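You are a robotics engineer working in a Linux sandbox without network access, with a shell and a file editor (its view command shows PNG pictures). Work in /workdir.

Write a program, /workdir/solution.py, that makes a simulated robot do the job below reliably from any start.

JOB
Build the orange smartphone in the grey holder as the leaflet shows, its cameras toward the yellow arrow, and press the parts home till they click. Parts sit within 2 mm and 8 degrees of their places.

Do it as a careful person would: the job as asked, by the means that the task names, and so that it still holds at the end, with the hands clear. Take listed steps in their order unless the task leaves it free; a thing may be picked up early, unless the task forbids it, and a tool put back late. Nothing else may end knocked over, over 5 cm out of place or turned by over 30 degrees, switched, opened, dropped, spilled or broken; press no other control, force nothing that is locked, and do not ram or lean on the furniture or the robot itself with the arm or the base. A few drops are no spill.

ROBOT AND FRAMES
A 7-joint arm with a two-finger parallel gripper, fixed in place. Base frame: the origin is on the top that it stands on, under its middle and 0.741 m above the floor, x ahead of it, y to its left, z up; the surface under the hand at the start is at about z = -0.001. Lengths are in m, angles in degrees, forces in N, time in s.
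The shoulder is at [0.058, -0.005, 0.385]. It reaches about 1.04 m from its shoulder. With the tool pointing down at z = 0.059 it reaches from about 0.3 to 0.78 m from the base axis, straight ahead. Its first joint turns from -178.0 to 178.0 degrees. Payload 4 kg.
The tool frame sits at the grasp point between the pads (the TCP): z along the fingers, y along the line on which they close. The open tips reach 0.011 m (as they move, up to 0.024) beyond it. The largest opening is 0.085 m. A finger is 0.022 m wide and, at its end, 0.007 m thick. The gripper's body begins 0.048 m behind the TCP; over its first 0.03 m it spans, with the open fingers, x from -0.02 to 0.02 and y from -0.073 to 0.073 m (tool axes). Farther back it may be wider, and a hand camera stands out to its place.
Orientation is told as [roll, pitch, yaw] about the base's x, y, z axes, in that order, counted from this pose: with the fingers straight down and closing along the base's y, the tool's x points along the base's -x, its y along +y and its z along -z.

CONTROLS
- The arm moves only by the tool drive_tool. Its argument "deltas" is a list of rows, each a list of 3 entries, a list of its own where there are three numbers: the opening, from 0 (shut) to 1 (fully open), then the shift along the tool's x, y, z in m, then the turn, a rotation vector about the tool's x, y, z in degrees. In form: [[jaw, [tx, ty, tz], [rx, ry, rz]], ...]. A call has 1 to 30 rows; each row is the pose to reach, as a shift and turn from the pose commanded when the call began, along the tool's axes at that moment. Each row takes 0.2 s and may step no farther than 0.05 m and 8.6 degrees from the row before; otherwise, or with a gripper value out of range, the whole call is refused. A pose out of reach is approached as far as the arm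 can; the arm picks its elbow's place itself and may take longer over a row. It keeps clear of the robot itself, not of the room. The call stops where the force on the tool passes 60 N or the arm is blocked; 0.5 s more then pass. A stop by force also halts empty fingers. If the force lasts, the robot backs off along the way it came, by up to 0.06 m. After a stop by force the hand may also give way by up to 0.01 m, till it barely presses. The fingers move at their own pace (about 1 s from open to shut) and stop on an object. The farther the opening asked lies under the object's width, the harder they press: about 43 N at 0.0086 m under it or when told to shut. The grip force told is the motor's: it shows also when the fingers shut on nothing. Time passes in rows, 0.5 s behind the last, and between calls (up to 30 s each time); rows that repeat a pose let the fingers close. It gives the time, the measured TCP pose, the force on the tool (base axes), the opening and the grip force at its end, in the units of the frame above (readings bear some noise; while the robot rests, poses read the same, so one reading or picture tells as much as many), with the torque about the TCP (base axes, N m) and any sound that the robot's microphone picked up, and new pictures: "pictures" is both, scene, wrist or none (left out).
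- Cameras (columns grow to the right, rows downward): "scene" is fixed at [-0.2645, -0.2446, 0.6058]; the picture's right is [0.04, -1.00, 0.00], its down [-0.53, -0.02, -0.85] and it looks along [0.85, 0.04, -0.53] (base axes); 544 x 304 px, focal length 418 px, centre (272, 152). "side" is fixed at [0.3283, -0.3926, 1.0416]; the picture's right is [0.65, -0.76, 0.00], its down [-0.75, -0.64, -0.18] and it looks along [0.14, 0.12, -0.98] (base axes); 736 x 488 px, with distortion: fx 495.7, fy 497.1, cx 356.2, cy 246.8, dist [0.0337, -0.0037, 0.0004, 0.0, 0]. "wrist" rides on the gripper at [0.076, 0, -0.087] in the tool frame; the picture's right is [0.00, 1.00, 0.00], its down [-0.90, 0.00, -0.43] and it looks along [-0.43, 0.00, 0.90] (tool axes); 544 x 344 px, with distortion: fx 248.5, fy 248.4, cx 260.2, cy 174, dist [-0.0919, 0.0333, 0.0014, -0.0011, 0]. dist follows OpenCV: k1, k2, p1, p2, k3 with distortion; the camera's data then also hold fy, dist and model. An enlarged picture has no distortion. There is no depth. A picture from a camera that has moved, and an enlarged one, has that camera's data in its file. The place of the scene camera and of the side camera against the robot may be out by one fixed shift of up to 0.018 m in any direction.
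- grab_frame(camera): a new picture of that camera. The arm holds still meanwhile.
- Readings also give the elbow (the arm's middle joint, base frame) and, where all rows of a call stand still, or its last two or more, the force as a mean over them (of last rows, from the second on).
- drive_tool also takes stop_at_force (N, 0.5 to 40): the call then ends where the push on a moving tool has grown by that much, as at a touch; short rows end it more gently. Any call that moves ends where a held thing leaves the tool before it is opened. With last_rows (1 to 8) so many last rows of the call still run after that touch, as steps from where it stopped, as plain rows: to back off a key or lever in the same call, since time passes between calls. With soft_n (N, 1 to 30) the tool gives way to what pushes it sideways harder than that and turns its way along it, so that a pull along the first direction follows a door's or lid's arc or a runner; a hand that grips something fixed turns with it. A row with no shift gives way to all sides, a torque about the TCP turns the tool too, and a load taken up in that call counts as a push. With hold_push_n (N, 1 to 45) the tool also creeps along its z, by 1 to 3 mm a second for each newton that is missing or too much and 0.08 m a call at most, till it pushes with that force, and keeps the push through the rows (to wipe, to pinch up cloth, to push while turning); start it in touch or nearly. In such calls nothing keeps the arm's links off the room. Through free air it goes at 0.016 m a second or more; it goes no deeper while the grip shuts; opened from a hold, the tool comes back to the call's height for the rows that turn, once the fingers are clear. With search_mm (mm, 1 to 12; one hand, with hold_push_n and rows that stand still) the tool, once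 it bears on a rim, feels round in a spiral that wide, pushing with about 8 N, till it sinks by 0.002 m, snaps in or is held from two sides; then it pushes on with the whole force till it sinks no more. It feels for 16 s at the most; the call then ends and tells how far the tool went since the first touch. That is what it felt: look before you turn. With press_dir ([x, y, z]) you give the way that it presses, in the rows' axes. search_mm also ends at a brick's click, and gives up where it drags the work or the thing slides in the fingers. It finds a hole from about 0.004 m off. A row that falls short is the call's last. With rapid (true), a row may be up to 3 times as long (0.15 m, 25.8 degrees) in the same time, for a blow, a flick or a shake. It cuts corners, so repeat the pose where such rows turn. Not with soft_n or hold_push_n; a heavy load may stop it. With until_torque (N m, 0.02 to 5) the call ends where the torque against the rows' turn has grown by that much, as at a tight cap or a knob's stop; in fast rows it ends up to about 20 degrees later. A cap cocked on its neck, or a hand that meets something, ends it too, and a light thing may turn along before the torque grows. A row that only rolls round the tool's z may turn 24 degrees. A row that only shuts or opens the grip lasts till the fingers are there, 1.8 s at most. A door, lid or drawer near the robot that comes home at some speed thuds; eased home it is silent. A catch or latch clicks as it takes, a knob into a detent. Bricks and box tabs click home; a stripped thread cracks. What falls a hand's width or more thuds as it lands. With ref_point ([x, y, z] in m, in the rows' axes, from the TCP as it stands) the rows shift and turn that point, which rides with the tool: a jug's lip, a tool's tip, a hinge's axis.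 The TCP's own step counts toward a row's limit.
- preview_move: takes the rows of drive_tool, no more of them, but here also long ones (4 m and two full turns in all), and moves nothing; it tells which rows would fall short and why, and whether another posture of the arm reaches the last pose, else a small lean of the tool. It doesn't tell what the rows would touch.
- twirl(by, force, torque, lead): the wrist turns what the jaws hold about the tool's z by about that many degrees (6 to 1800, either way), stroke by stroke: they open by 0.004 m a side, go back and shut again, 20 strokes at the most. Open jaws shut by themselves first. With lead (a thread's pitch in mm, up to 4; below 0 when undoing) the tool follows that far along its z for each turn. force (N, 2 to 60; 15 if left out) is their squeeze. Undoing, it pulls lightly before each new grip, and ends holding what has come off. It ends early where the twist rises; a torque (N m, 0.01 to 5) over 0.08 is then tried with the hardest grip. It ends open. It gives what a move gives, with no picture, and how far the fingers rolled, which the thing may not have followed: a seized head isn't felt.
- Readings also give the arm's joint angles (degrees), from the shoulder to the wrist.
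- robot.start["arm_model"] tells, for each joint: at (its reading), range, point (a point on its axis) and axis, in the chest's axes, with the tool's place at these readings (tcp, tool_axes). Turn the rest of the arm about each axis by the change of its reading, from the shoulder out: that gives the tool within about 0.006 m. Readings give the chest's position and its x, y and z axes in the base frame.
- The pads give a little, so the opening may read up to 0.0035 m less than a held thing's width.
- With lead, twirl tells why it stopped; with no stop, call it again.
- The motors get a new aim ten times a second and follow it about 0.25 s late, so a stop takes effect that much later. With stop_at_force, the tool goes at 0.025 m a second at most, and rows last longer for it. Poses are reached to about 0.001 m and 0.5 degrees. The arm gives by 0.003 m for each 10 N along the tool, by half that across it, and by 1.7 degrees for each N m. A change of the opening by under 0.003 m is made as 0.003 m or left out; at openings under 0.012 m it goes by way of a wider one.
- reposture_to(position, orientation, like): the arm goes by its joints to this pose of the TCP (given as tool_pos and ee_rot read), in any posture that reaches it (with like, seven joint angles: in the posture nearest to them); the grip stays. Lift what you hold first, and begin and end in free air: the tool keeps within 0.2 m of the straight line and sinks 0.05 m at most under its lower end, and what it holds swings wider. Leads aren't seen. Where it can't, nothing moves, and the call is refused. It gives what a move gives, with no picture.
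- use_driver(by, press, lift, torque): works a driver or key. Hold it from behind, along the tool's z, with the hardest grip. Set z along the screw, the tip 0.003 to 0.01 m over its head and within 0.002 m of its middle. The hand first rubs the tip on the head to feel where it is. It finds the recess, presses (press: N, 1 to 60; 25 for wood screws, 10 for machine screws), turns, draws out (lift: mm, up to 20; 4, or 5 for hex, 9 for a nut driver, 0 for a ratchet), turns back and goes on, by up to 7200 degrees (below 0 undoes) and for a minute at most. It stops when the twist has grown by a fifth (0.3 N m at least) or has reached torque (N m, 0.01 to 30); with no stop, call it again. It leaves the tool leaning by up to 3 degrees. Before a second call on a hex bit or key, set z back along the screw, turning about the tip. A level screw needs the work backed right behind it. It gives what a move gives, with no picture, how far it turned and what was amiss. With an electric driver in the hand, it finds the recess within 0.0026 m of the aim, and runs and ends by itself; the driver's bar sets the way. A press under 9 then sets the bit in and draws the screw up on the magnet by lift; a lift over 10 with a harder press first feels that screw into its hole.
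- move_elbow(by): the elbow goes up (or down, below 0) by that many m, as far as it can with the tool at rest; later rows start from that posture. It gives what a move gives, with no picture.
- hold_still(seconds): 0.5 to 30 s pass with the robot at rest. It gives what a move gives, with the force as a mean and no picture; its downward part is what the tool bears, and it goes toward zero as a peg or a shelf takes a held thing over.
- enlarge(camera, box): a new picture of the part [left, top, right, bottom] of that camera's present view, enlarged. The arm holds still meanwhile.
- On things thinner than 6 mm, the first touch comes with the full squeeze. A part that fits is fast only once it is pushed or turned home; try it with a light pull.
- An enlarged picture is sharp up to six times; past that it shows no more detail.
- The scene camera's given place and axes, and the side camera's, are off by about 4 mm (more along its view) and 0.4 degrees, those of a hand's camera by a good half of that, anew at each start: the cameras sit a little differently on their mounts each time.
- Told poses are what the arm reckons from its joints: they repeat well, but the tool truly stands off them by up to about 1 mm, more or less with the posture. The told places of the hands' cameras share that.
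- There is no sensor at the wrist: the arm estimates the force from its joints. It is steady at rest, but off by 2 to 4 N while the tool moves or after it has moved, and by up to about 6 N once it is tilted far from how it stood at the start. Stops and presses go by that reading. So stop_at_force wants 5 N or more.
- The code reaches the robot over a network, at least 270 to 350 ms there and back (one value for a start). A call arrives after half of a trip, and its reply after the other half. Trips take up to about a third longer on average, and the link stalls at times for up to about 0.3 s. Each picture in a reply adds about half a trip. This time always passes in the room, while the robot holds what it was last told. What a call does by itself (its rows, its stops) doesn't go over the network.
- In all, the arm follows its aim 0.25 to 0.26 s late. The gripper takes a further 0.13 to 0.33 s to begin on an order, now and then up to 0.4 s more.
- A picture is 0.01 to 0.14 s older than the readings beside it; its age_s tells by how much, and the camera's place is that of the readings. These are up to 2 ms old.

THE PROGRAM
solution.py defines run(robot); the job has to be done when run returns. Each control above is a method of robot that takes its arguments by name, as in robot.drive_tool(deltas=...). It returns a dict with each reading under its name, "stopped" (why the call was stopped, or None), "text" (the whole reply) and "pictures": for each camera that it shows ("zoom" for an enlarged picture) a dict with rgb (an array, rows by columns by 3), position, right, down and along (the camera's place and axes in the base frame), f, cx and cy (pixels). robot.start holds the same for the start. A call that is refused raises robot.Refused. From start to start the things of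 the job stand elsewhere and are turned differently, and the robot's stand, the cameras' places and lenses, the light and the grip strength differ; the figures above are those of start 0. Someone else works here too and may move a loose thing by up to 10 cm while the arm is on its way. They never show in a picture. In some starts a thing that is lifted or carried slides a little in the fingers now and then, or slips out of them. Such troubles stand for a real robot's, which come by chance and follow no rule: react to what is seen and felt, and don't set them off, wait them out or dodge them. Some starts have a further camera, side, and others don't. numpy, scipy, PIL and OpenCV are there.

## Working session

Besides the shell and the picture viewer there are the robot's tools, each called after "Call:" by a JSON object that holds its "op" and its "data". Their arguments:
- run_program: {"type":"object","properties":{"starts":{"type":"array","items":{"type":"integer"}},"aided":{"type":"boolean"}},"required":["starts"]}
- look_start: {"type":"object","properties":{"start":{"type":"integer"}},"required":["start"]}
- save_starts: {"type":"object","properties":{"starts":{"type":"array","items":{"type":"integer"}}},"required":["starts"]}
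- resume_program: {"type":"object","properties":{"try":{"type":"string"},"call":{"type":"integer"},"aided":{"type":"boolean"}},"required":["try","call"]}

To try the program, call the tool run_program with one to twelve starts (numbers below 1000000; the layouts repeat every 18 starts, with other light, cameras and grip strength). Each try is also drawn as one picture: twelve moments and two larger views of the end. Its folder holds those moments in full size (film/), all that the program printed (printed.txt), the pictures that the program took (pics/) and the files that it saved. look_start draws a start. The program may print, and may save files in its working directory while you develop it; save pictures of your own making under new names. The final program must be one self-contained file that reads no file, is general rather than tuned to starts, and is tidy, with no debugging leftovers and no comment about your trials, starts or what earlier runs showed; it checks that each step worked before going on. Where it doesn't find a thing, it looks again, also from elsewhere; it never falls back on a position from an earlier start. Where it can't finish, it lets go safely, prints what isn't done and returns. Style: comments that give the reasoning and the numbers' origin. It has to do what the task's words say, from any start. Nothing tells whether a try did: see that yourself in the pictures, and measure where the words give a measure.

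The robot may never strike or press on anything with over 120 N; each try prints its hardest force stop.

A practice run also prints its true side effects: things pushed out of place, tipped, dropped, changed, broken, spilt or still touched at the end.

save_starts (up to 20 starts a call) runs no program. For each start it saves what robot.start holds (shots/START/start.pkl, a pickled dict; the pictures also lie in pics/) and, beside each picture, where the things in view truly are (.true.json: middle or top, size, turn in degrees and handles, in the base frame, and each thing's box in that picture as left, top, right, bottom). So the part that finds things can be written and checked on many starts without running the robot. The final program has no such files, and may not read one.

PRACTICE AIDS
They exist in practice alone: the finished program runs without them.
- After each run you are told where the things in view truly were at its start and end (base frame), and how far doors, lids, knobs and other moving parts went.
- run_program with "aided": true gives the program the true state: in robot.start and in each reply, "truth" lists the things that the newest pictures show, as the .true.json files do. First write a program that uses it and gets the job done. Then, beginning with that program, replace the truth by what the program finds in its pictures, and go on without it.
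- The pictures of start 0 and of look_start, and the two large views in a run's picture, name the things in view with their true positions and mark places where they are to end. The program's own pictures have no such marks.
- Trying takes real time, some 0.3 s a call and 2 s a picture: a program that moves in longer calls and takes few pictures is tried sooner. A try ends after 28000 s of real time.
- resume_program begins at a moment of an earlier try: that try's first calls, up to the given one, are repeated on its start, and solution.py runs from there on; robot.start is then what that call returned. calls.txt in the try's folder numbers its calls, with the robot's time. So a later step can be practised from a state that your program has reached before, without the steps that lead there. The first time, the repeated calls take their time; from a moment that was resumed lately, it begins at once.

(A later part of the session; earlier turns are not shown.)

```bash
cd /workdir; cat src/4_arm.py
```

```text
# ------------------------------------------------------------------- the arm

OPEN, PAD = 85.0, 11.0  # the widest opening, and half a finger's width
SWEEP = 360.0  # the TCP's height for a change of posture, in which the hand may swing 200 mm wide and 50 mm down


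def fingertip(opening):
    """How far the tips reach beyond the TCP; they swing on links 57.5 mm long, and give when pressed together."""
    return np.sqrt(57.5 ** 2 - (opening / 2 - 5.5) ** 2) - 33.4 - 0.3 * (opening < 1)


def line(A, B, step=40.0, turn=8.0):
    """Poses from A (left out) to B, one for each row."""
    shift, turning = B[:3, 3] - A[:3, 3], turn_of(inv(A) @ B)
    n = int(max(norm(shift) / step, norm(turning) / turn)) + 1
    return [pose(shift * k / n) @ A @ pose(turn=turning * k / n) for k in range(1, n + 1)]


def raised(T, by):
    return level(z=by) @ T


class Arm:
    """Moves the tool and takes pictures with the wrist camera."""

    def __init__(self, robot):
        self.robot, self.jaw, self.clicks = robot, OPEN, 0
        start = robot.start
        self.read(start)
        self.lens = start["pictures"]["wrist"]
        self.mount, self.gains = inv(self.T) @ told_pose(self.lens), white_balance(self.lens["rgb"])
        joints = (np.array(start["arm_model"]["point"]) @ start["chest axes"] + start["chest position"]) * 1000
        self.shoulder = np.append(joints[0, :2], joints[1, 2])
        self.links = norm(np.diff([joints[1], joints[3], joints[5], self.T[:3, 3]], axis=0), axis=1)
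        upper, fore, _ = self.links
        # The wrist's distance from the shoulder with the elbow almost folded, and almost straight.
        bends = np.radians([start["arm_model"]["range"][3][1] - 1, 16])
        self.spans = np.sqrt(upper ** 2 + fore ** 2 + 2 * upper * fore * np.cos(bends))

    def read(self, reply):
        self.T = pose(np.array(reply["tool_pos"]) * 1000)
        self.T[:3, :3] = Rotation.from_euler("xyz", reply["ee_rot"], degrees=True).as_matrix() @ DOWN[:3, :3]
        self.opening, self.squeeze, self.stopped = reply["opening"] * 1000, reply["gripper_force"], reply["stopped"]
        self.joints, self.force = np.array(reply["joint angles"]), np.array(reply["contact_force"])
        heard = str(reply.get("heard"))
        self.clicks += heard.count("snap") + heard.count("click") - heard.count("pop")  # a catch pops as it lets go

    def command(self, control, may_stop=False, **arguments):
        try:
            self.read(getattr(self.robot, control)(**arguments))
        except self.robot.Refused as refusal:
            raise Trouble(f"the robot refused: {refusal}") from refusal
        if self.stopped and not may_stop:
            raise Trouble(f"the arm {self.stopped}")

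    def holds(self):
        return self.opening > 0.6 and self.squeeze > 8

    def bears(self):
        return self.force[2] > 9  # the estimate may be off by 6 N

    def wrist(self, T):
        return carry(T, (0, 0, -self.links[2])) - self.shoulder

    def heading(self, T):
        """The yaw at which the last joint is in the middle of its range (the camera faces outward)."""
        x, y, _ = self.wrist(T)
        return np.degrees(np.arctan2(y, x)) + 180

    def twist(self, T):
        return wrap(yaw_of(T) - self.heading(T))

    def leeway(self, T):
        """How far a pose is within reach. At any height, the wrist also has to stay clear of the arm's column."""
        wrist = self.wrist(T)
        return min(norm(wrist[:2]) - self.spans[0], self.spans[1] - norm(wrist))

    def bend(self, T):
        """How far the wrist is bent in a pose, with the elbow up."""
        (upper, fore, _), wrist = self.links, self.wrist(T)
        span = norm(wrist)
        slope = np.arcsin(wrist[2] / span) - np.arccos(min((span ** 2 + fore ** 2 - upper ** 2) / (2 * span * fore), 1))
        return np.degrees(np.arccos(np.append(wrist[:2] / norm(wrist[:2]) * np.cos(slope), np.sin(slope)) @ T[:3, 2]))

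    def within_reach(self, T):
        wrist = self.wrist(T)
        radius = np.clip(norm(wrist[:2]), self.spans[0], np.sqrt(self.spans[1] ** 2 - wrist[2] ** 2))
        return level(*wrist[:2] * (radius / norm(wrist[:2]) - 1)) @ T

    def upright(self, x, y, z, twist=0.0):
        return level(x, y, z, self.heading(level(x, y) @ DOWN) + twist) @ DOWN

    def drive(self, poses, rest=3, **options):
        """Rows count from the measured pose, so that a call that fell short does not mislead the next.

        The arm lags behind its aim, so the last pose is held for `rest` more rows before it is read.
        """
        steps = [inv(self.T) @ T for T in poses + poses[-1:] * rest]
        rows = [[self.jaw / OPEN, (S[:3, 3] / 1000).tolist(), turn_of(S).tolist()] for S in steps]
        self.command("drive_tool", bool(options), deltas=rows, **options)

    def is_at(self, T, slack):
        miss = inv(self.T) @ T
        return norm(miss[:3, 3]) < slack and norm(turn_of(miss)) < slack / 2

    def follow(self, poses):
        """Drives along a path through free air; returns whether the arm kept to it."""
        for k in range(0, len(poses), 25):
            path = [self.T] + line(self.T, poses[k], 48, 8.5) + poses[k + 1:k + 25]
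            self.drive(path[1:])
            if norm(self.force) > 13:  # twice what the estimate may be off by
                back = path[np.argmin([norm((T - self.T)[:3, 3]) for T in path[1:]])::-1][:4]
                self.drive(line(self.T, back[0]) + back[1:])
                raise Trouble("the hand met something")
            if not self.is_at(path[-1], 12):
                return False
        return True

    def move(self, T, step=40.0):
        for _ in range(3):
            self.follow(line(self.T, T, step))
            if self.is_at(T, 2.5):
                return
        raise Trouble("the arm does not get to its aim")

    def rise(self, by):
        self.drive(line(self.T, raised(self.T, by), 10))

    def grip(self, opening):
        self.jaw = float(np.clip(opening, 0, OPEN))
        self.drive([self.T], rest=0)

    def travel(self, goal, height):
        """Goes up, across at `height` and down to the goal, turning the way that the last joint allows."""
        A, B = (self.within_reach(raised(T, max(height - T[2, 3], 0))) for T in (self.T, goal))
        wound = self.joints[4] + self.joints[6]
        twist = wound + wrap(self.twist(A) - wound)
        turning = self.heading(B) - self.heading(A) + self.twist(B) - twist
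        leans = [turn_of(level(yaw=-yaw_of(T)) @ T @ DOWN) for T in (A, B)]
        change = leans[1] - leans[0]
        way = np.linspace(0, 1, int(max(apart(A, B) / 30, (abs(turning) + min(norm(change), 15)) / 8)) + 2)
        shares = [(t, t) for t in way]
        if norm(change) > 15:  # a leaning hand sweeps wide, so the way is made at the least lean
            least = np.clip(-leans[0] @ change / (change @ change), 0, 1)
            lean = np.linspace(0, 1, int(norm(change) / 6) + 2)
            shares = [(0, s) for s in lean[lean < least]] + [(t, least) for t in way] + [(1, s) for s in lean[lean > least]]
        across = [self.within_reach(level(*A[:3, 3] * (1 - t) + B[:3, 3] * t, yaw_of(A) + turning * t)
                                    @ pose(turn=leans[0] * (1 - s) + leans[1] * s) @ DOWN) for t, s in shares]
        path = [T for ends in zip([self.T, A] + across, [A] + across) for T in line(*ends, turn=8.4)]
        # The elbow and the wrist drift round over many moves; they are put back while the hand is empty.
        if not self.follow(path) or not self.holds() and (abs(self.joints[2]) > 40 or abs(self.joints[4]) > 100):
            self.reposture(self.within_reach(raised(B, SWEEP - B[2, 3])))
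        if not self.is_at(goal, 2.5):
            self.move(goal)

    def reposture(self, T):
        if self.T[2, 3] < T[2, 3] - 5:
            self.follow(line(self.T, self.within_reach(raised(self.T, T[2, 3] - self.T[2, 3]))))
        angles = Rotation.from_matrix((T @ DOWN)[:3, :3]).as_euler("xyz", degrees=True)
        with contextlib.suppress(self.robot.Refused):  # the posture that the arm has may still do
            self.read(self.robot.reposture_to(position=(T[:3, 3] / 1000).tolist(), orientation=angles.tolist(),
                                              like=[self.heading(T) - 180, 45, 0, 95, 0, 40, self.twist(T)]))

    def jog(self, goal, points, slack, lift=0.0):
        """One try at bringing points that ride with the tool within `slack` (x, y, z) of their goal.

        The arm ignores steps under a millimetre, and after a larger one it lands some 0.25 mm long
        or short. So it rises by `lift`, steps to and fro along each axis that is still off,
        and comes back. Returns whether it had to.
        """
        here = carry(self.T, points)
        misses = carry(goal, points) - here
        move, middle = misses.mean(0), here.mean(0)
        off = abs(move) > slack
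        askew = (abs(misses - move) > np.maximum(slack, 0.2)).any()
        if not (askew or off.any()):
            return False
        move *= off * np.where(abs(move) > 0.9, 1, 0.7)  # small misses are partly chance
        there = pose(middle + move, askew * 0.8 * turn_of(goal @ inv(self.T))) @ pose(-middle) @ self.T
        if askew or off[:2].any():
            over = raised(there, lift)
            aside = pose(1.6 * off) @ over @ level(yaw=1.2 * askew)
            path = [over] * bool(lift) + line(raised(self.T, lift), aside) + [aside, over, over]
        else:
            path = [raised(there, 1.6)] * 2
        self.drive(path + [there])
        return True

    def settle(self, goal, points, slack, lift=0.0):
        """Jogs until the goal is met, the hand bears on something, or what it holds gives way."""
        opening = self.opening
        for k in range(12):
            if self.bears() or self.opening < opening - 2 or not self.jog(goal, points, np.multiply(slack, 1 + k / 10), lift):
                return

    def touch(self, depth, force=6.0):
        """Sinks slowly until something bears; returns whether it did."""
        self.drive(line(self.T, raised(self.T, -depth), max(1.0, depth / 29)), rest=0, stop_at_force=force)
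        return bool(self.stopped)

    def fingers(self):
        """Boxes round the pads, their backs and their links."""
        half, tip, boxes = self.opening / 2, fingertip(self.opening), []
        for T in (self.T, self.T @ level(yaw=180)):
            boxes += [(T, np.array([-12, half - 0.2, tip - 40]), np.array([12, half + 8, tip + 0.5])),
                      (T, np.array([-9, half + 6, tip - 40]), np.array([9, half + 17, tip - 4])),
                      (T, np.array([-20, max(half - 6, min(half, 9)), -80]), np.array([20, half + 50, tip - 38]))]
        return boxes

    def look(self, points=None):
        """A picture of the given points, as large as it gets, or of the whole view."""
        camera, size = self.T @ self.mount, np.array(self.lens["rgb"].shape[1::-1])
        low, high = np.zeros(2), size
        if points is not None:
            q = carry(inv(camera), points)
            pixels = (self.lens["cx"], self.lens["cy"]) + self.lens["f"] * q[:, :2] / np.maximum(q[:, 2:], 1)
            low, high = np.clip([pixels.min(0), pixels.max(0)], 0, size)
        extent = size * max(((high - low) / size).max(), 1 / 6)
        corner = np.clip((low + high - extent) / 2, 0, size - extent)
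        reply = self.robot.enlarge(camera="wrist", box=[int(v) for v in (*corner, *(corner + extent))])
        return View(reply["pictures"]["zoom"], camera, self.fingers(), self.gains)
```

```bash
cd /workdir; sed -n 1,330p src/6_job.py
```

```text
# ------------------------------------------------------------------- the job

PLAY = 2.5  # between a part and each open pad
BITE = 4.2  # with less of a part's side between them, the chamfered tips tend to ride up over it
SQUEEZE = 9.0  # an opening so far under a part's width gives the full grip
LEANS = sorted([*range(-20, 20, 4), *range(20, 61, 5)], key=abs)  # the camera is on the high side above 0
OVER = (65, -57)  # the utmost leans at which the hand's body, and its camera, still clear the table


class Grip:
    """A way to hold a part.

    The pads close along the y axis of `origin`, a pose in the part's axes. The hand is shifted along
    the pads and leant about that axis. The tips' lowest corner is `foot` above the origin.
    """

    def __init__(self, width, origin, shift, lean, foot, side=BITE):
        self.width, self.origin, self.shift, self.lean, self.side = width, origin, shift, lean, side
        angle, tip = np.radians(abs(lean)) + 1e-9, fingertip(width)
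        # Leaning pads meet the part only on either side of their low corner; that stretch is centred.
        ahead, behind = min((side - foot) / np.tan(angle), 2 * PAD * np.cos(angle)), (side - foot) * np.tan(angle)
        middle = np.sign(lean) * (PAD * np.cos(angle) + (behind - ahead) / 2)
        self.T = origin @ pose((shift - middle, 0, foot + PAD * np.sin(angle)), (0, lean, 0)) @ DOWN @ level(z=-tip)
        # The fingers' outline as (distance from the pad, height above the tip), from gripping to open.
        play, half = PLAY * (width > 0), PAD + 0.8 * (abs(lean) < 15)
        outline = [(0.5, 0.9), (1.4, 0), (2.6, 0), (3.8, 0)] + [
            (u + play, h) for u, h in ((3.8, 0), (5.4, 1.6), (7, 3.2), (11, 10), (13, 14), (17, 21))]
        self.points = carry(self.T, [(x, s * (width / 2 + u), tip - h) for u, h in outline for s in (1, -1)
                                     for x in np.linspace(-half, half, 12)])

    def bite(self, edge):
        """How deep between the pads some 3 mm of an edge lie; its points are 1 mm apart."""
        x, _, z = carry(inv(self.T), edge).T
        inside = (PAD - abs(x)) * (1 if abs(self.lean) > 30 else 9)  # a pad that leans far bites with its side
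        return np.sort(np.minimum(fingertip(self.width) - z, inside + 1.4 * (inside > 0)))[-4]


def handles(shape, face, T):
    """The four ways to grip a face of a shape that lies at T, each for a hand that stands as upright as it can.

    Yields the grip's origin, the width, the length, the height, and points along the top edge.
    """
    for yaw in (0, 90, 180, 270):
        length, width = (face.h, face.w) if yaw % 180 else (face.w, face.h)
        middle, top = level(face.x, face.y, 0, yaw), min(face.z + 0.3 + shape.legs * bool(yaw % 180), shape.height)
        righted = pose(turn=(0, np.degrees(np.arctan2(*(T @ middle)[2, [0, 2]])), 0))
        x, _, z = carry(inv(righted), [(u * length / 2, 0, v) for u in (-1, 1) for v in (0, top)]).T
        straight = max(length / 2 - face.r, 1.5)
        edge = carry(middle, [(u, 0, top) for u in np.linspace(-straight, straight, int(2 * straight) + 1)])
        yield middle @ righted @ pose((x.mean(), 0, z.min())), width, length, np.ptp(z), edge


@dataclass
class Hold:
    """A part in the hand, and what is to become of it."""
    part: Model
    grip: Grip
    release: float  # the hand's lean if the part is laid aside
    direct: bool = False  # whether it can go straight to its seat
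    T: np.ndarray = None  # its pose in the tool's axes
    taken: np.ndarray = None  # the same before it was lifted


class Job:
    def __init__(self, robot):
        self.arm = Arm(robot)
        self.bench = Bench(robot, self.arm)
        self.at = self.bench.at
        self.hold = None
        self.built, self.clicked = [], []  # the steps that are done, and those of them that a catch holds
        self.tried = []  # the hand's poses in the latest grips, as long as they fail
        self.dazzled = []  # the hand's poses in which the camera did not make out what it held
        self.tosses = itertools.cycle((-48, -53, -43, -57))  # a small part that is turned over drops and may bounce back

    def seat(self, step):
        return self.at[step.base] @ step.seat

    def travel(self, goal):
        self.arm.travel(goal, self.bench.table + CARRY)

    def above(self, T):
        return raised(T, max(self.bench.table + CARRY - T[2, 3], 12))

    def reaches(self, T):
        """Whether the arm gets to a pose and above it, short of the wrist's stops at 175 and 117 degrees."""
        arm, above = self.arm, self.above(T)
        return min(arm.leeway(T), arm.leeway(above)) > 4 and abs(arm.twist(T)) < 168 and arm.bend(above) < 105

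    def feel(self, T, doubt):
        """Touches down with the shut fingers on a surface within `doubt` of the tips' pose T; returns its height."""
        arm = self.arm
        arm.jaw = 0
        self.travel(raised(T @ DOWN, fingertip(0) + doubt + 2))
        if not arm.touch(2 * doubt + 8):
            raise Trouble("there is nothing under the fingers")
        return arm.T[2, 3] - fingertip(0)

    def prepare(self):
        """Finds the work, the true place of the hand's camera, and the holder's height."""
        arm, bench = self.arm, self.bench
        bench.find_holder()
        bench.survey([FRAME])
        if FRAME not in self.at:
            bench.search(FRAME)
        # The shut fingers stand out against the frame, and show where the camera sits on the hand.
        self.travel(arm.within_reach(arm.upright(*self.at[FRAME][:2, 3], bench.table + CARRY)))
        sides = np.array([[0, 0, 1, PAD], [1, 0, 0, 0], [0, 1, 0, 3.6], [0, 0, 0, 1.0]])
        view = arm.look(carry(arm.T @ sides, FINGERS.corners(8)))
        view.boxes = []
        sightings = spot(view, FINGERS, arm.T @ sides, 8, 0, (4, 4, 4, 0.01, 0.01, 0.01))
        if not sightings:
            raise Trouble("the camera does not make out the fingers")
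        # The seam between the pads narrows with the grip's strength, so colours count for more than edges here.
        fingers = max(sightings, key=lambda s: s.score * likeness(view, FINGERS, s.T) ** 4)
        arm.mount = pose(sides[:3, 3] - (inv(arm.T) @ fingers.T)[:3, 3]) @ arm.mount
        # The fingers are too small to tell the camera's distance well. The frame tells it, once it is touched.
        bench.examine(FRAME)
        height = self.feel(level(*carry(self.at[FRAME], (0, 0, FLOOR)), yaw_of(arm.T)), 4) - FLOOR
        arm.rise(12)
        bench.examine(FRAME)
        ray = sides[:3, 3] - arm.mount[:3, 3]
        arm.mount = pose(ray / ray[2] * (self.at[FRAME][2, 3] - height)) @ arm.mount
        bench.table = self.feel(arm.upright(*carry(self.at[HOLDER], (0, 0, BED))) @ DOWN, 12) - BED
        self.at[HOLDER][2, 3] = bench.table
        arm.move(arm.within_reach(raised(arm.T, 110) @ level(-30)))
        sightings = spot(arm.look(), HOLDER, self.at[HOLDER], 20, 10, FLAT)
        if not sightings or sightings[0].score < 0.4:
            raise Trouble("the holder is not where it seemed")
        self.at[HOLDER] = flattened(sightings[0].T)
        bench.survey([step.part for step in STEPS[1:]])
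        if NARROW_BRACKET in self.at:  # an empty stand hardly shows; on the mat, the wide bracket's is 48 mm from this one's
            bench.note_stand(WIDE_BRACKET, self.at[NARROW_BRACKET] @ level(y=-48), bench.table + MAT + STAND)

    def grips(self, part, leans):
        """The ways to take a part as it lies, each with the first of `leans` that works, and their costs."""
        arm, bench, T, shape = self.arm, self.bench, self.at[part], self.bench.shape(part)
        ground = carry(T, shape.corners())[:, 2].min()
        on_stand = ground > bench.table + MAT + 2.5 and bench.vacant(T[:3, 3], 0, *(set(self.at) - {HOLDER}))
        # Off its stand the port board is too thin for the tips, and is taken by the sides of its socket.
        face = shape.faces[1 if shape is PORT_BOARD and not on_stand and tilt_of(T) < 8 else 0]
        for origin, width, length, side, edge in handles(shape, face, T):
            if tilt_of(T @ origin) > 40 or face is PORT_BOARD.faces[1] and width != face.w:
                continue
            within = max(length / 2 - face.r - PAD, PAD - length / 2, 5.5)
            shifts = {s * shift for shift in (0, within / 2, within, length / 2 - face.r + PAD - 4.5) for s in (1, -1)}
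            for shift, foot in itertools.product(shifts, {np.clip(side - BITE, -1.7, limit) for limit in (0.3, side)}):
                for lean in leans if width < OPEN - 10 else ():
                    grip = Grip(width, origin, shift, lean, foot, side)
                    hand, points = T @ grip.T, carry(T, grip.points)
                    if lean and foot > 0.3 or not self.reaches(hand):
                        continue
                    lift = max(bench.overlap(points, part), ground - STAND * on_stand - points[:, 2].min(),
                               (shape.height_at(grip.points) - grip.points[:, 2]).max(), 0)
                    bite, doubts = grip.bite(edge - lift * T[2, :3]), bench.doubts(hand)
                    if bite > 1.6 and doubts < 7 and bench.overlap(carry(hand, HULL), part) - lift < -2:
                        failed = sum(apart(hand, P) < 15 and abs(wrap(yaw_of(inv(hand) @ P), 180)) < 20 for P in self.tried)
                        flimsy = (part.legs or part is PORT_BOARD) and width < length  # by the long edges of a thin plate
                        yield grip, (0.3 * abs(shift) / within + 2 * (abs(shift) > within) + abs(shift) / 40
                                     + abs(lean - leans[0]) / 8 + tilt_of(T @ origin) / 6 + 0.3 * (foot > 0.3)
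                                     + 3 * max(BITE - bite, 0) + lift / 10 + 0.4 * doubts + 2 * failed + 2 * flimsy
                                     + 4 * bench.hidden(part, self.above(hand))
                                     + min(abs(arm.twist(hand) - arm.twist(arm.T)), 90) / 200)
                        break

    def plan(self, step):
        """The best way to take a part, or None if it is out of reach as it lies."""
        arm, bench, part, options = self.arm, self.bench, step.part, []
        T, shape = self.at[part], bench.shape(part)
        there = raised(self.seat(step), max(step.release - 0.15, 1.8))
        for grip, cost in self.grips(part, LEANS):
            flat = np.degrees(np.arctan2(grip.T[2, 0], -grip.T[2, 2]))
            if tilt_of(T) > 50:  # it is tipped far enough to topple, from the pads' lower corner
                options.append((cost + np.sign(flat) * (grip.shift / 5 - 1), Hold(part, grip, np.clip(flat, -52, 55))))
            options.append((cost + 14, Hold(part, grip, np.clip(flat, -25, max(grip.lean, 25)))))
            if shape is part and tilt_of(T) < 0.5 and abs(grip.lean) <= 12 and self.reaches(there @ grip.T):
                drop = max(bench.overlap(carry(there, grip.points), part), 0)
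                swing = abs(arm.twist(there @ grip.T) - arm.twist(T @ grip.T))
                hidden = inv(grip.T)[0, 3] < 1 - PAD  # from the camera, behind the fingers
                hidden += sum(apart(there, P) < 50 and norm(turn_of(inv(P) @ there @ grip.T)) < 20 for P in self.dazzled) / 3
                options.append((cost + 1.5 * drop + 0.4 * bench.doubts(there @ grip.T) + swing / 600 + 3 * hidden,
                                Hold(part, grip, grip.lean, direct=True)))
        # A part on its face is taken by a hand that leans one way, and let go leaning the other way.
        # That brings it only a little past the vertical, so it is turned end over end, and topples best if slender.
        for grip, cost in self.grips(part, OVER[:1]) if shape is part.overturned[0] else ():
            if bench.roomy(T @ grip.T, part):
                stout = part.height / part.size.prod() * grip.width
                options.append((cost - grip.shift / 5 + 15 * stout - 6 + abs(arm.twist(T @ grip.T)) / 60,
                                Hold(part, grip, OVER[1])))
        return min(options, key=lambda option: option[0])[1] if options else None

    def swing(self, part):
        """Turns a far part toward the robot, so that a leaning hand can take it by its sides.

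        Its near end is drawn in or, if something lies in the way of that, its far end is pushed out.
        """
        arm, bench, T, ways = self.arm, self.bench, flattened(self.at[part]), []
        if part.size[0] > part.size[1]:
            T = T @ level(yaw=90)
        width, length = sorted(part.size)
        for outward in (False, True):
            toward = np.sign(carry(inv(T), arm.shoulder)) * (-1) ** outward
            start = level(*carry(T, toward * (-width / 2 - 18 - 12 * outward, 0.4 * length, 0)))
            swept = carry(T, toward * [(width / 2 + u * length, v * length, 0)
                                       for u in (0.1, 0.2, 0.3) for v in (0.1, 0.3, 0.5)])
            # Going outward, the tips' end faces push; they have to be steep, or they slide over the part.
            poses = (start @ Grip(0, level(yaw=arm.heading(start @ DOWN)), 0, lean, 16, 16).T
                     for lean in LEANS if lean >= 40 or not outward)
            push = pose(T[:3, 0] * toward[0] * (16 + 0.3 * length))
            ways += [(0.2 * outward - bench.bare(swept, part).mean(), P, push) for P in poses
                     if self.reaches(raised(P, -16)) and self.reaches(push @ raised(P, -16))][:1]
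        bench.lose(part, T)
        if not ways:
            bench.mirages.append((part, T))
            return
        _, goal, push = min(ways, key=lambda way: way[0])
        arm.jaw = 0
        self.travel(goal)
        arm.touch(26)
        arm.rise(4.5)  # the first 2.5 mm only unload the joints
        arm.drive(line(arm.T, push @ arm.T, 4), stop_at_force=12)
        arm.move(self.above(arm.T))

    def drag_out(self, part):
        """Drags a part that the fingers cannot get round to the most open ground near it."""
        arm, bench, T, shape = self.arm, self.bench, self.at[part], self.bench.shape(part)
        corners = carry(T, shape.corners(-2))
        foot = level(*corners.mean(0)[:2], corners[:, 2].min() + 1.2)
        corners[:, 2] = foot[2, 3]
        around = lattice(foot, 6, (part.size.max() / 2 + 12) / 6).reshape(-1, 3)
        self.tried, ways = [], []
        bench.mirages.append((part, T))
        self.put_finger_on(part, raised(foot, np.ptp(carry(T, shape.corners())[:, 2]) - 1.2 - part.height),
                           turns=15, aside=PAD + shape.size.min() / 2 - 1.5)
        for yaw in range(0, 360, 15):
            for shift in carry(level(yaw=yaw), [(far, 0, 0) for far in range(10, 121, 5)]):
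                crowding = (bench.depths(around + shift, part) > 0).mean()
                blocked = (bench.depths(corners + shift, part) > 0).mean()
                ways.append((crowding + blocked + norm(shift) / 500 + (arm.leeway(pose(shift) @ arm.T) < 10), *shift))
                if blocked > 0.3:
                    break
        shift, start = pose(min(ways)[1:]), raised(arm.T, -1.5)
        bench.lose(part, shift @ T)
        arm.drive([start, start] + line(start, shift @ start, 5), rest=1, stop_at_force=12)
        arm.rise(20)

    def approach(self, step):
        """Goes above a part until a look from there confirms the way to take it; returns that way and the view."""
        arm, bench, part, view = self.arm, self.bench, step.part, None
        others = [other.part for other in STEPS if other not in self.built and other is not step]
        if len(self.tried) == 2 and others:  # one of them may have been moved into the fingers' way
            bench.survey(others)
        for k in range(10):
            if part not in self.at:
                bench.search(part)
            hold = self.plan(step)
            if hold is None and norm(arm.wrist(arm.upright(*self.at[part][:3, 3]))) > arm.spans[1] - 30:
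                self.swing(part)
                continue
            if view and (hold is None or len(self.tried) > 2):
                self.drag_out(part)
                view = None
                continue
            hands = [self.at[part] @ hold.grip.T] if hold else [
                arm.upright(*self.at[part][:3, 3], twist) for twist in (0, -75, 75, -150, 150)]
            goal = arm.within_reach(min(map(self.above, hands), key=lambda hand: bench.hidden(part, hand)))
            if hold and view and arm.is_at(goal, 16):
                return hold, view
            arm.jaw = min(hold.grip.width + 30, OPEN) if hold else OPEN  # out of the camera's way
            self.travel(goal)
            T, shape = self.at[part], bench.shape(part)
            view = bench.examine(part)
            if tilt_of(T) < 1 < tilt_of(self.at[part]):  # what it leans on may be a mat that has shifted
                bench.oversee(T[:3, 3])
                continue
            moved = abs(carry(inv(T) @ self.at[part], shape.corners()) - shape.corners()).max()
            if hold and k > 1 and bench.shape(part) is shape and moved < k + 1:  # two ways may be equally good
                return hold, view
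        raise Trouble(f"there is no way to take the {part.name}")

    def pick(self, step):
        arm, bench, part = self.arm, self.bench, step.part
        hold, view = self.approach(step)
        T, shape, grip = self.at[part], bench.shape(part), hold.grip
        points = carry(T, grip.points)
        ground = points[:, 2].min() + bench.overlap(points, part)
        start = raised(T @ grip.T, max(ground - points[:, 2].min(), 0) + 4)
        arm.jaw = grip.width + 2 * PLAY
        arm.follow(line(arm.T, raised(start, grip.side + 4)) + [raised(start, grip.side + 2), raised(start, grip.side - 1), start])
        # The camera is vague about heights, so the open fingers feel for the ground, unless another part is there.
        felt = bench.vacant(points, 0, part, HOLDER).all() and arm.touch(STAND + 14)
        if felt:
            tips = carry(arm.T, [(x, y * (arm.opening / 2 + 2.6), fingertip(arm.opening))
                                 for x in (-PAD, PAD) for y in (-1, 1)])[:, 2]
            ground = min(tips.mean(), tips.min() + 0.2)
        stand = ground + STAND - part.legs * (shape is part)  # legs hang over a stand
        under_tips = max(shape.height_at(grip.points).max(), 0)
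        small, sink = part.size.max() < 30, 0
        # The heights that it may lie at, each with a bias: a small part that has never been moved is on its stand.
        heights = [(ground - under_tips, 0), (stand, -4 * (small and part not in bench.stands)),
                   (T[2, 3] + bench.overlap(carry(T, shape.corners(-1)[::2]), part), 2 + 4 * (len(self.tried) % 2))]
        height, _ = min(heights, key=lambda h: abs(h[0] - T[2, 3]) + h[1])
        if tilt_of(T) < 0.5 and abs(height - T[2, 3]) < (2.5 if shape is part and not small else 6):
            T = self.at[part] = flattened(fit(shape, [view], view.slide(T, height), FLAT)[0])
            if height == stand:
                bench.note_stand(part, T, ground + STAND)
        else:  # its pose is too uncertain: it is laid flat first; a small part is also taken as low down as may be
            hold.direct, sink = False, 8 if small else 0.8
        lift = ground - carry(T, grip.points)[:, 2].min() + 0.1
        arm.settle(raised(T @ grip.T, max(lift, -sink)), carry(inv(grip.T), shape.corners()), (0.45, 0.45, 0.25))
        hold.T = hold.taken = inv(arm.T) @ T
        self.hold = hold
        self.tried.append(arm.T)
        arm.grip(grip.width + 1.5)
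        # Tips that bear on the ground ride up less readily over a thin disc, or over the port's rounded socket.
        if under_tips or felt and lift > -0.3 and not part.folds and height != stand and grip.lean < 30:
            arm.rise(-4)
        arm.grip(grip.width - SQUEEZE)
        if abs(arm.opening - grip.width + 0.3) > 1.4:
            raise Trouble(f"the fingers missed the {part.name}")
        if hold.direct:
            self.check_hold(arm.look(carry(T, part.corners(24))), lifted=False)
            hold.taken = hold.T
        arm.drive([raised(arm.T, 2), raised(arm.T, 5)] + line(raised(arm.T, 5), self.above(arm.T), 10))
        del self.at[part], self.tried[:]

    def check_hold(self, view, lifted=True):
        """Measures how the part sits in the hand. The pads centre it, but not along their width."""
        arm, hold = self.arm, self.hold
        planned = inv(hold.grip.T)
        guess = arm.T @ planned @ flattened(hold.grip.T @ hold.taken)
```

```bash
cd /workdir; sed -n 331,640p src/6_job.py
```

```text
        for sighting in spot(view, hold.part, guess, 5, 3, HELD):
            T = sighting.T
            # In one picture a slide down the pads looks like a shift along them, but a carried part slides down.
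            if lifted and apart(T, guess) > 0.4:
                lower = (fit(hold.part, [view], view.slide(T, T[2, 3] - by), HELD)[0] for by in np.arange(0, 3.5, 0.2))
                T = min(lower, key=lambda P: apart(P, guess))
            T = inv(arm.T) @ T
            if sighting.score > 0.3 and abs(T[1, 3] - planned[1, 3]) < 1 and arm.opening > hold.grip.width - 2:
                hold.T = T
                return
        self.dazzled.append(arm.T)
        raise Trouble(f"the {hold.part.name} does not sit in the fingers")

    def let_go(self):
        arm, hold = self.arm, self.hold
        self.at[hold.part], self.hold = arm.T @ hold.T, None
        arm.grip(hold.grip.width + 2 * PLAY - 1)
        # A part that is tipped topples toward the hand, which therefore backs off along the fingers.
        back = hold.grip.side + 9 + hold.part.size.max() / 2 * (tilt_of(arm.T) > 45)
        arm.drive(line(arm.T, arm.T @ level(z=-back) if tilt_of(arm.T) > 45 else raised(arm.T, back), 10))

    def can_turn_over(self, T):
        """Whether a hand that leans all the way could take something from about T."""
        hands = (T @ Grip(0, np.eye(4), shift, OVER[0], 0).T for shift in (-10, 10))
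        return all(self.reaches(hand) and self.bench.roomy(hand, None) for hand in hands)

    def lay_aside(self):
        """Lays the held part on bare table, where the hand can take it again as it likes."""
        arm, bench, hold, part = self.arm, self.bench, self.hold, self.hold.part
        turning = hold.release == OVER[1]
        hand = pose(turn=(0, next(self.tosses) if turning and part.size.max() < 30 else hold.release, 0)) @ DOWN
        corners = carry(hand @ hold.T, bench.shape(part).corners())
        body = np.vstack([carry(inv(hold.grip.T), hold.grip.points), HULL + (0, 0, 3)])
        extent = np.ptp(corners, axis=0)
        # It topples from its lowest edge, and then takes up more room on that side.
        fall = np.hypot(extent[0], extent[2]) - extent[0]
        way = np.sign(corners[:, 0].mean() - corners[corners[:, 2].argmin(), 0])
        hand = level(*-corners.mean(0)[:2] - (way * fall / 2, 0), -min(*corners[:, 2], *carry(hand, body)[:, 2])) @ hand
        half = (extent + (fall, 0, 0)) / 2 + (12 if part.size.max() > 80 else 22)
        footprint = lattice(np.eye(4), 7, 1 / 7).reshape(-1, 3) * half
        still_overturned = bench.shape(part) is part.overturned[0] and not turning

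        def fits(place):
            return (self.reaches(place @ hand) and bench.bare(carry(place, footprint)).all()
                    and (-26 < hold.release < 46 or bench.roomy(place @ hand, None))
                    and (not still_overturned or self.can_turn_over(place)))

        points = carry(self.at[HOLDER], [(x, y, 0) for x in range(-300, 401, 15) for y in range(-300, 141, 15)])
        places = [arm.upright(*point, twist) @ DOWN for point in points[bench.bare(points)]
                  if arm.leeway(raised(arm.upright(*point), 25)) > 25 for twist in range(-125, 126, 25)]
        places.sort(key=lambda place: apart(place, arm.T) + 2 * abs(arm.twist(place @ DOWN) - arm.twist(arm.T)))
        places = list(itertools.islice(filter(fits, places), 40))
        if not places:
            raise Trouble(f"there is no room to lay the {part.name} down")
        place = min(places, key=lambda place: bench.doubts(place @ hand))
        arm.travel(raised(place @ hand, 14), bench.table + CARRY + fall)
        arm.touch(14 if turning else 24)  # the camera is not to touch
        rolled = arm.opening < hold.grip.width - 2
        self.let_go()
        if rolled or abs(hold.release - hold.grip.lean) > 40 or tilt_of(self.at[part]) > 5:
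            bench.note(part, part, place)  # it has toppled, and how is left to the next look
            bench.fallen.add(part)

    def locate(self, base, view):
        """Measures the thing that a part goes onto. What is built on it helps, though each part may sit a little off."""
        if base is HOLDER:  # which is screwed down
            return
        base = FRAME if base is MAIN_BOARD else base  # too little of the board shows beside a shield
        on_it = [step for step in STEPS if step.part in self.at and step.base in (base, MAIN_BOARD) and step.part is not base]
        things = [base] + [step.part for step in on_it if step in self.built and base is FRAME]
        views = [view.behind([step.part.box(self.at[step.part], 0.6) for step in on_it if step.part is not thing])
                 for thing in things]
        seats = [inv(self.at[base]) @ self.at[thing] for thing in things]

        def measure(guess):
            def sights(x):
                moves = [level(dx, dy, 0, yaw) for dx, dy, yaw in x.reshape(-1, 3)]
                return [(view, thing, guess @ moves[0] @ seat @ move)
                        for view, thing, seat, move in zip(views, things, seats, [np.eye(4)] + moves[1:])]

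            x, shares = adjust(sights, [1, 1, 1] + [0.12, 0.12, 0.6] * (len(things) - 1), reaches([view], guess, 1.2))
            return sum(np.square(shares)), sights(x)[0][2]

        # The frame has 1.5 mm of play in the holder, and a fit may stick on the wrong one of two near edges.
        score, T = max((measure(self.at[base] @ level(*shift)) for shift in ((0, 0), (1, 1), (1, -1), (-1, 1), (-1, -1))),
                       key=lambda result: result[0] * 0.8 ** apart(result[1], self.at[base]))
        if score < 0.1:
            raise Trouble(f"the {base.name} is not where it was")
        self.at[base] = T
        for step in self.built:
            if step.part not in (base, FRAME):
                self.at[step.part] = self.seat(step)

    def place(self, step):
        arm, hold, part = self.arm, self.hold, step.part

        def aim():
            there = raised(self.seat(step), step.hover)
            fingers = carry(there @ inv(hold.T) @ inv(hold.grip.T), hold.grip.points)
            return raised(there, max(self.bench.overlap(fingers, part) + 0.35, 0))

        hidden = part is COVER  # it hides the frame, which is therefore measured from beside it
        self.travel(arm.within_reach(raised(aim(), 7) @ inv(hold.T) @ level(0, 75 * hidden, -20 * hidden)))
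        if hidden:
            view = arm.look(carry(self.at[step.base], step.base.corners(3)))
            self.locate(step.base, view.behind([part.box(arm.T @ hold.T, 1)]))
            arm.move(raised(aim(), 7) @ inv(hold.T))
        for k in range(10):
            view = arm.look(carry(aim(), part.corners(24)))
            self.check_hold(view)
            if not hidden:
                self.locate(step.base, view.behind([part.box(arm.T @ hold.T, 1)]))
            # The seats leave 0.3 mm all round, and the bevels a little more.
            miss = abs(carry(inv(aim()) @ arm.T @ hold.T, part.corners()) - part.corners()).max(0)
            if arm.bears() or k and miss[:2].max() < 0.22 + 0.02 * k and miss[2] < 0.6 + 0.1 * k:
                break
            goal, corners = aim() @ inv(hold.T), carry(hold.T, part.corners())
            arm.jog(goal, corners, (0.13, 0.13, 0.35), lift=4.5)
            arm.settle(goal, corners, (0.3, 0.3, 0.35), lift=4.5)
        if step.hover > step.release + 2:
            arm.touch(step.hover - step.release)
        self.let_go()

    def look_down_on(self, thing, T):
        """A picture from almost straight above; the larger the thing, the farther up and aside the fingers go."""
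        arm, size = self.arm, thing.size.max()
        arm.jaw = 0
        over = level(*T[:2, 3], self.bench.table + CARRY + 0.55 * max(size - 25, 0), yaw_of(arm.T)) @ DOWN
        if tilt_of(arm.T) > 15 or abs(arm.twist(over)) > 165 or apart(arm.T, over) > 150:
            over = arm.upright(*over[:3, 3], np.clip(arm.twist(arm.T), -120, 120))
        self.travel(arm.within_reach(over @ level(-45)))
        return arm.look(carry(T, thing.corners(max(20 - size / 8, 5))))

    def inspect(self, step):
        """Measures a part near its seat; returns how far its middle, and its worst corner, are from their places."""
        part, seat = step.part, self.seat(step)
        self.at[part] = seat
        for again in (False, True):
            view = self.bench.examine(part) if again else self.look_down_on(part, seat)
            sightings = spot(view, part, raised(seat, max(step.proud, 0.5)), 10, 25, FLAT)
            if sightings and sightings[0].score > (SURE if again else LIKELY):
                break
        else:
            self.bench.fallen.add(part)
            raise Trouble(f"the {part.name} does not lie flat at its seat")
        self.bench.note(part, part, flattened(sightings[0].T))
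        if part is not COVER:
            self.locate(step.base, view)
        miss = inv(self.seat(step)) @ self.at[part]
        return norm(miss[:2, 3]), abs(carry(miss, part.corners()) - part.corners())[:, :2].max()

    def put_finger_on(self, part, T, turns=90, aside=7.0):
        """Touches a part that lies at about T, at most `aside` from its middle; returns how much higher it truly lies."""
        arm, top = self.arm, FLOOR if part is FRAME else part.height
        grips = [Grip(0, level(yaw=yaw), shift, 0, top) for yaw in range(0, 360, turns)
                 for shift in np.linspace(-aside, aside, 2 * int(aside / 3) + 1)]
        grip = min(grips, key=lambda g: (
            100 * (not self.reaches(T @ g.T)) + 5 * max(self.bench.overlap(carry(T, g.points), part) + 1.9, 0)
            + abs(g.shift) / 20 + abs(arm.twist(T @ g.T) - arm.twist(arm.T)) / 200))
        return self.feel(raised(T @ grip.T @ DOWN, -fingertip(0)), 3) - T[2, 3] - top

    def nudge(self, step, wiggle):
        """Drags a part to its seat under a fingertip, which bears on it with about 4 N more than a touch."""
        arm, T = self.arm, self.at[step.part]
        self.put_finger_on(step.part, T)
        seat, start = self.seat(step), raised(arm.T, -1.5)
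        end = raised(seat, T[2, 3] - seat[2, 3]) @ inv(T) @ start
        circle = [level(0.9 * np.cos(t), 0.9 * np.sin(t)) @ end for t in np.repeat(np.linspace(0, 2 * np.pi, 7), 2)]
        arm.drive([start, start] + line(start, end, 0.7, 2)[:22] + [end], rest=1)
        if wiggle:
            arm.drive(circle + [end])
        arm.rise(12)

    def press(self, step, clicks):
        """Presses a part with the shut fingers; returns whether it is home. `clicks` were heard before its own."""
        arm, part, seat = self.arm, step.part, self.seat(step)
        proud = self.put_finger_on(part, raised(seat, 1.4)) + 1.4
        start, sent, clicked = arm.T, np.zeros(3), False
        if part is FRAME and abs(proud) < 1:
            self.at[FRAME][2, 3] = seat[2, 3] + proud
        # A catch needs up to 45 N, and clicks half way in, so one more step follows. A loose part is only made sure of.
        with contextlib.suppress(Trouble):  # the robot's force limit may end the press early
            while not clicked and arm.force[2] < (52 if step.proud else 12) and sent[2] > -38:
                clicked = arm.clicks > clicks
                # The joints give so that the tips drift sideways as they press; each step takes that back.
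                move = np.append(start[:2, 3] - arm.T[:2, 3] + arm.force[:2] / 8, -3 if arm.force[2] < 40 else -2)
                arm.drive([pose(move) @ arm.T], rest=1)
                sent += move
        relieved = pose(-sent) @ arm.T
        arm.drive(line(arm.T, relieved, 8) + [raised(relieved, 8)])
        return arm.clicks > clicks or proud < 0.6

    def seat_part(self, step):
        """Gets a part that lies at its seat home."""
        arm, clicks, play, misses = self.arm, self.arm.clicks, 1.0 * (step.part is FRAME), []
        while True:
            middle, corner = self.inspect(step)
            if (arm.clicks > clicks or middle < 0.8 + play and corner < 1.0 + play) and self.press(step, clicks):
                break
            if len(misses) > 3 or len(misses) > 1 and middle > max(1.5, 0.8 * misses[-2]):
                self.bench.fallen.add(step.part)
                raise Trouble(f"the {step.part.name} does not go home as it lies")
            self.nudge(step, wiggle=bool(misses) or middle < 0.8)
            misses.append(middle)
        self.built.append(step)
        if arm.clicks > clicks:
            self.clicked.append(step)
            self.at[step.part] = self.seat(step)

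    def audit(self):
        """Parts without a catch may have been jolted out of their pockets; any that look so are seated again."""
        def score(step, view):
            seat = self.seat(step)
            return max([s.score for s in spot(view, step.part, seat, 3, 6, FLAT) if apart(s.T, seat) < 1.2], default=0)

        view = self.look_down_on(FRAME, self.at[FRAME])
        self.locate(FRAME, view)
        loose = [step for step in STEPS[:0:-1]
                 if step in self.built and step not in self.clicked and not self.bench.covered(step.part)]
        # A part that leans on its pocket's wall may look right from above, so before the cover goes on all are felt.
        if any(step not in self.built for step in STEPS if COVER not in (step.part, step.base)):
            # In the wide picture an empty pocket may pass for a steel part.
            loose = [step for step in loose if score(step, view) < 0.85
                     and score(step, self.arm.look(carry(self.seat(step), step.part.corners(16)))) < LIKELY]
        for step in loose:
            self.built.remove(step)
            self.seat_part(step)

    def lies_at_seat(self, step):
        miss = inv(self.seat(step)) @ self.at[step.part]
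        return norm(miss[:2, 3]) < 9 and abs(yaw_of(miss)) < 25 and step.part not in self.bench.fallen

    def fit_part(self, step):
        if step.part not in self.at:
            self.bench.search(step.part)
        if not self.lies_at_seat(step):
            self.pick(step)
            if not self.hold.direct:
                self.lay_aside()
                return
            self.place(step)
        self.seat_part(step)
        if step.base in (FRAME, MAIN_BOARD) and step.part is not COVER:
            self.audit()

    def recover(self):
        """Gets the hand empty and clear after a step that went wrong."""
        arm, hold = self.arm, self.hold
        if hold and hold.part in self.at:
            self.hold = None
            arm.grip(hold.grip.width + 2 * PLAY)
        elif hold and not arm.holds():
            self.hold = None
            self.bench.lose(hold.part, arm.T @ hold.T)
        arm.move(arm.within_reach(self.above(arm.T)))
        if self.hold:
            self.lay_aside()

    def attempt(self, action, *arguments):
        """Returns whether an action went through; if not, the hand is left clear for the next one."""
        try:
            if self.hold:
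                self.recover()
            action(*arguments)
            return True
        except Trouble as trouble:
            print(trouble)
        with contextlib.suppress(Trouble):
            self.recover()
        return False

    def build(self):
        if not any(self.attempt(self.prepare) for _ in range(3)):
            raise Trouble("the work could not be made out")
        tries = dict.fromkeys(STEPS, 0)
        while len(self.built) < len(STEPS):
            step = next(step for step in STEPS if step not in self.built)
            tries[step] += 1
            if tries[step] > 30:  # each go at turning a part over may take three
                raise Trouble(f"the {step.part.name} does not go in")
            self.attempt(self.fit_part, step)

    def withdraw(self):
        """Sets down whatever is still in the hand, and takes the hand away."""
        arm = self.arm
        if self.hold:
            arm.touch(arm.T[2, 3] - self.bench.table)
            self.let_go()
        arm.move(arm.within_reach(raised(arm.T, max(200 - arm.T[2, 3], 0))))


def run(robot):
    job = Job(robot)
    for stage in (job.build, job.withdraw):
        try:
            stage()
        except Trouble as trouble:
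            print(f"Stopping: {trouble}.")
    missing = [step.part.name for step in STEPS if step not in job.built]
    print(f"Not fitted: {', '.join(missing)}." if missing else "The phone is built.")
```

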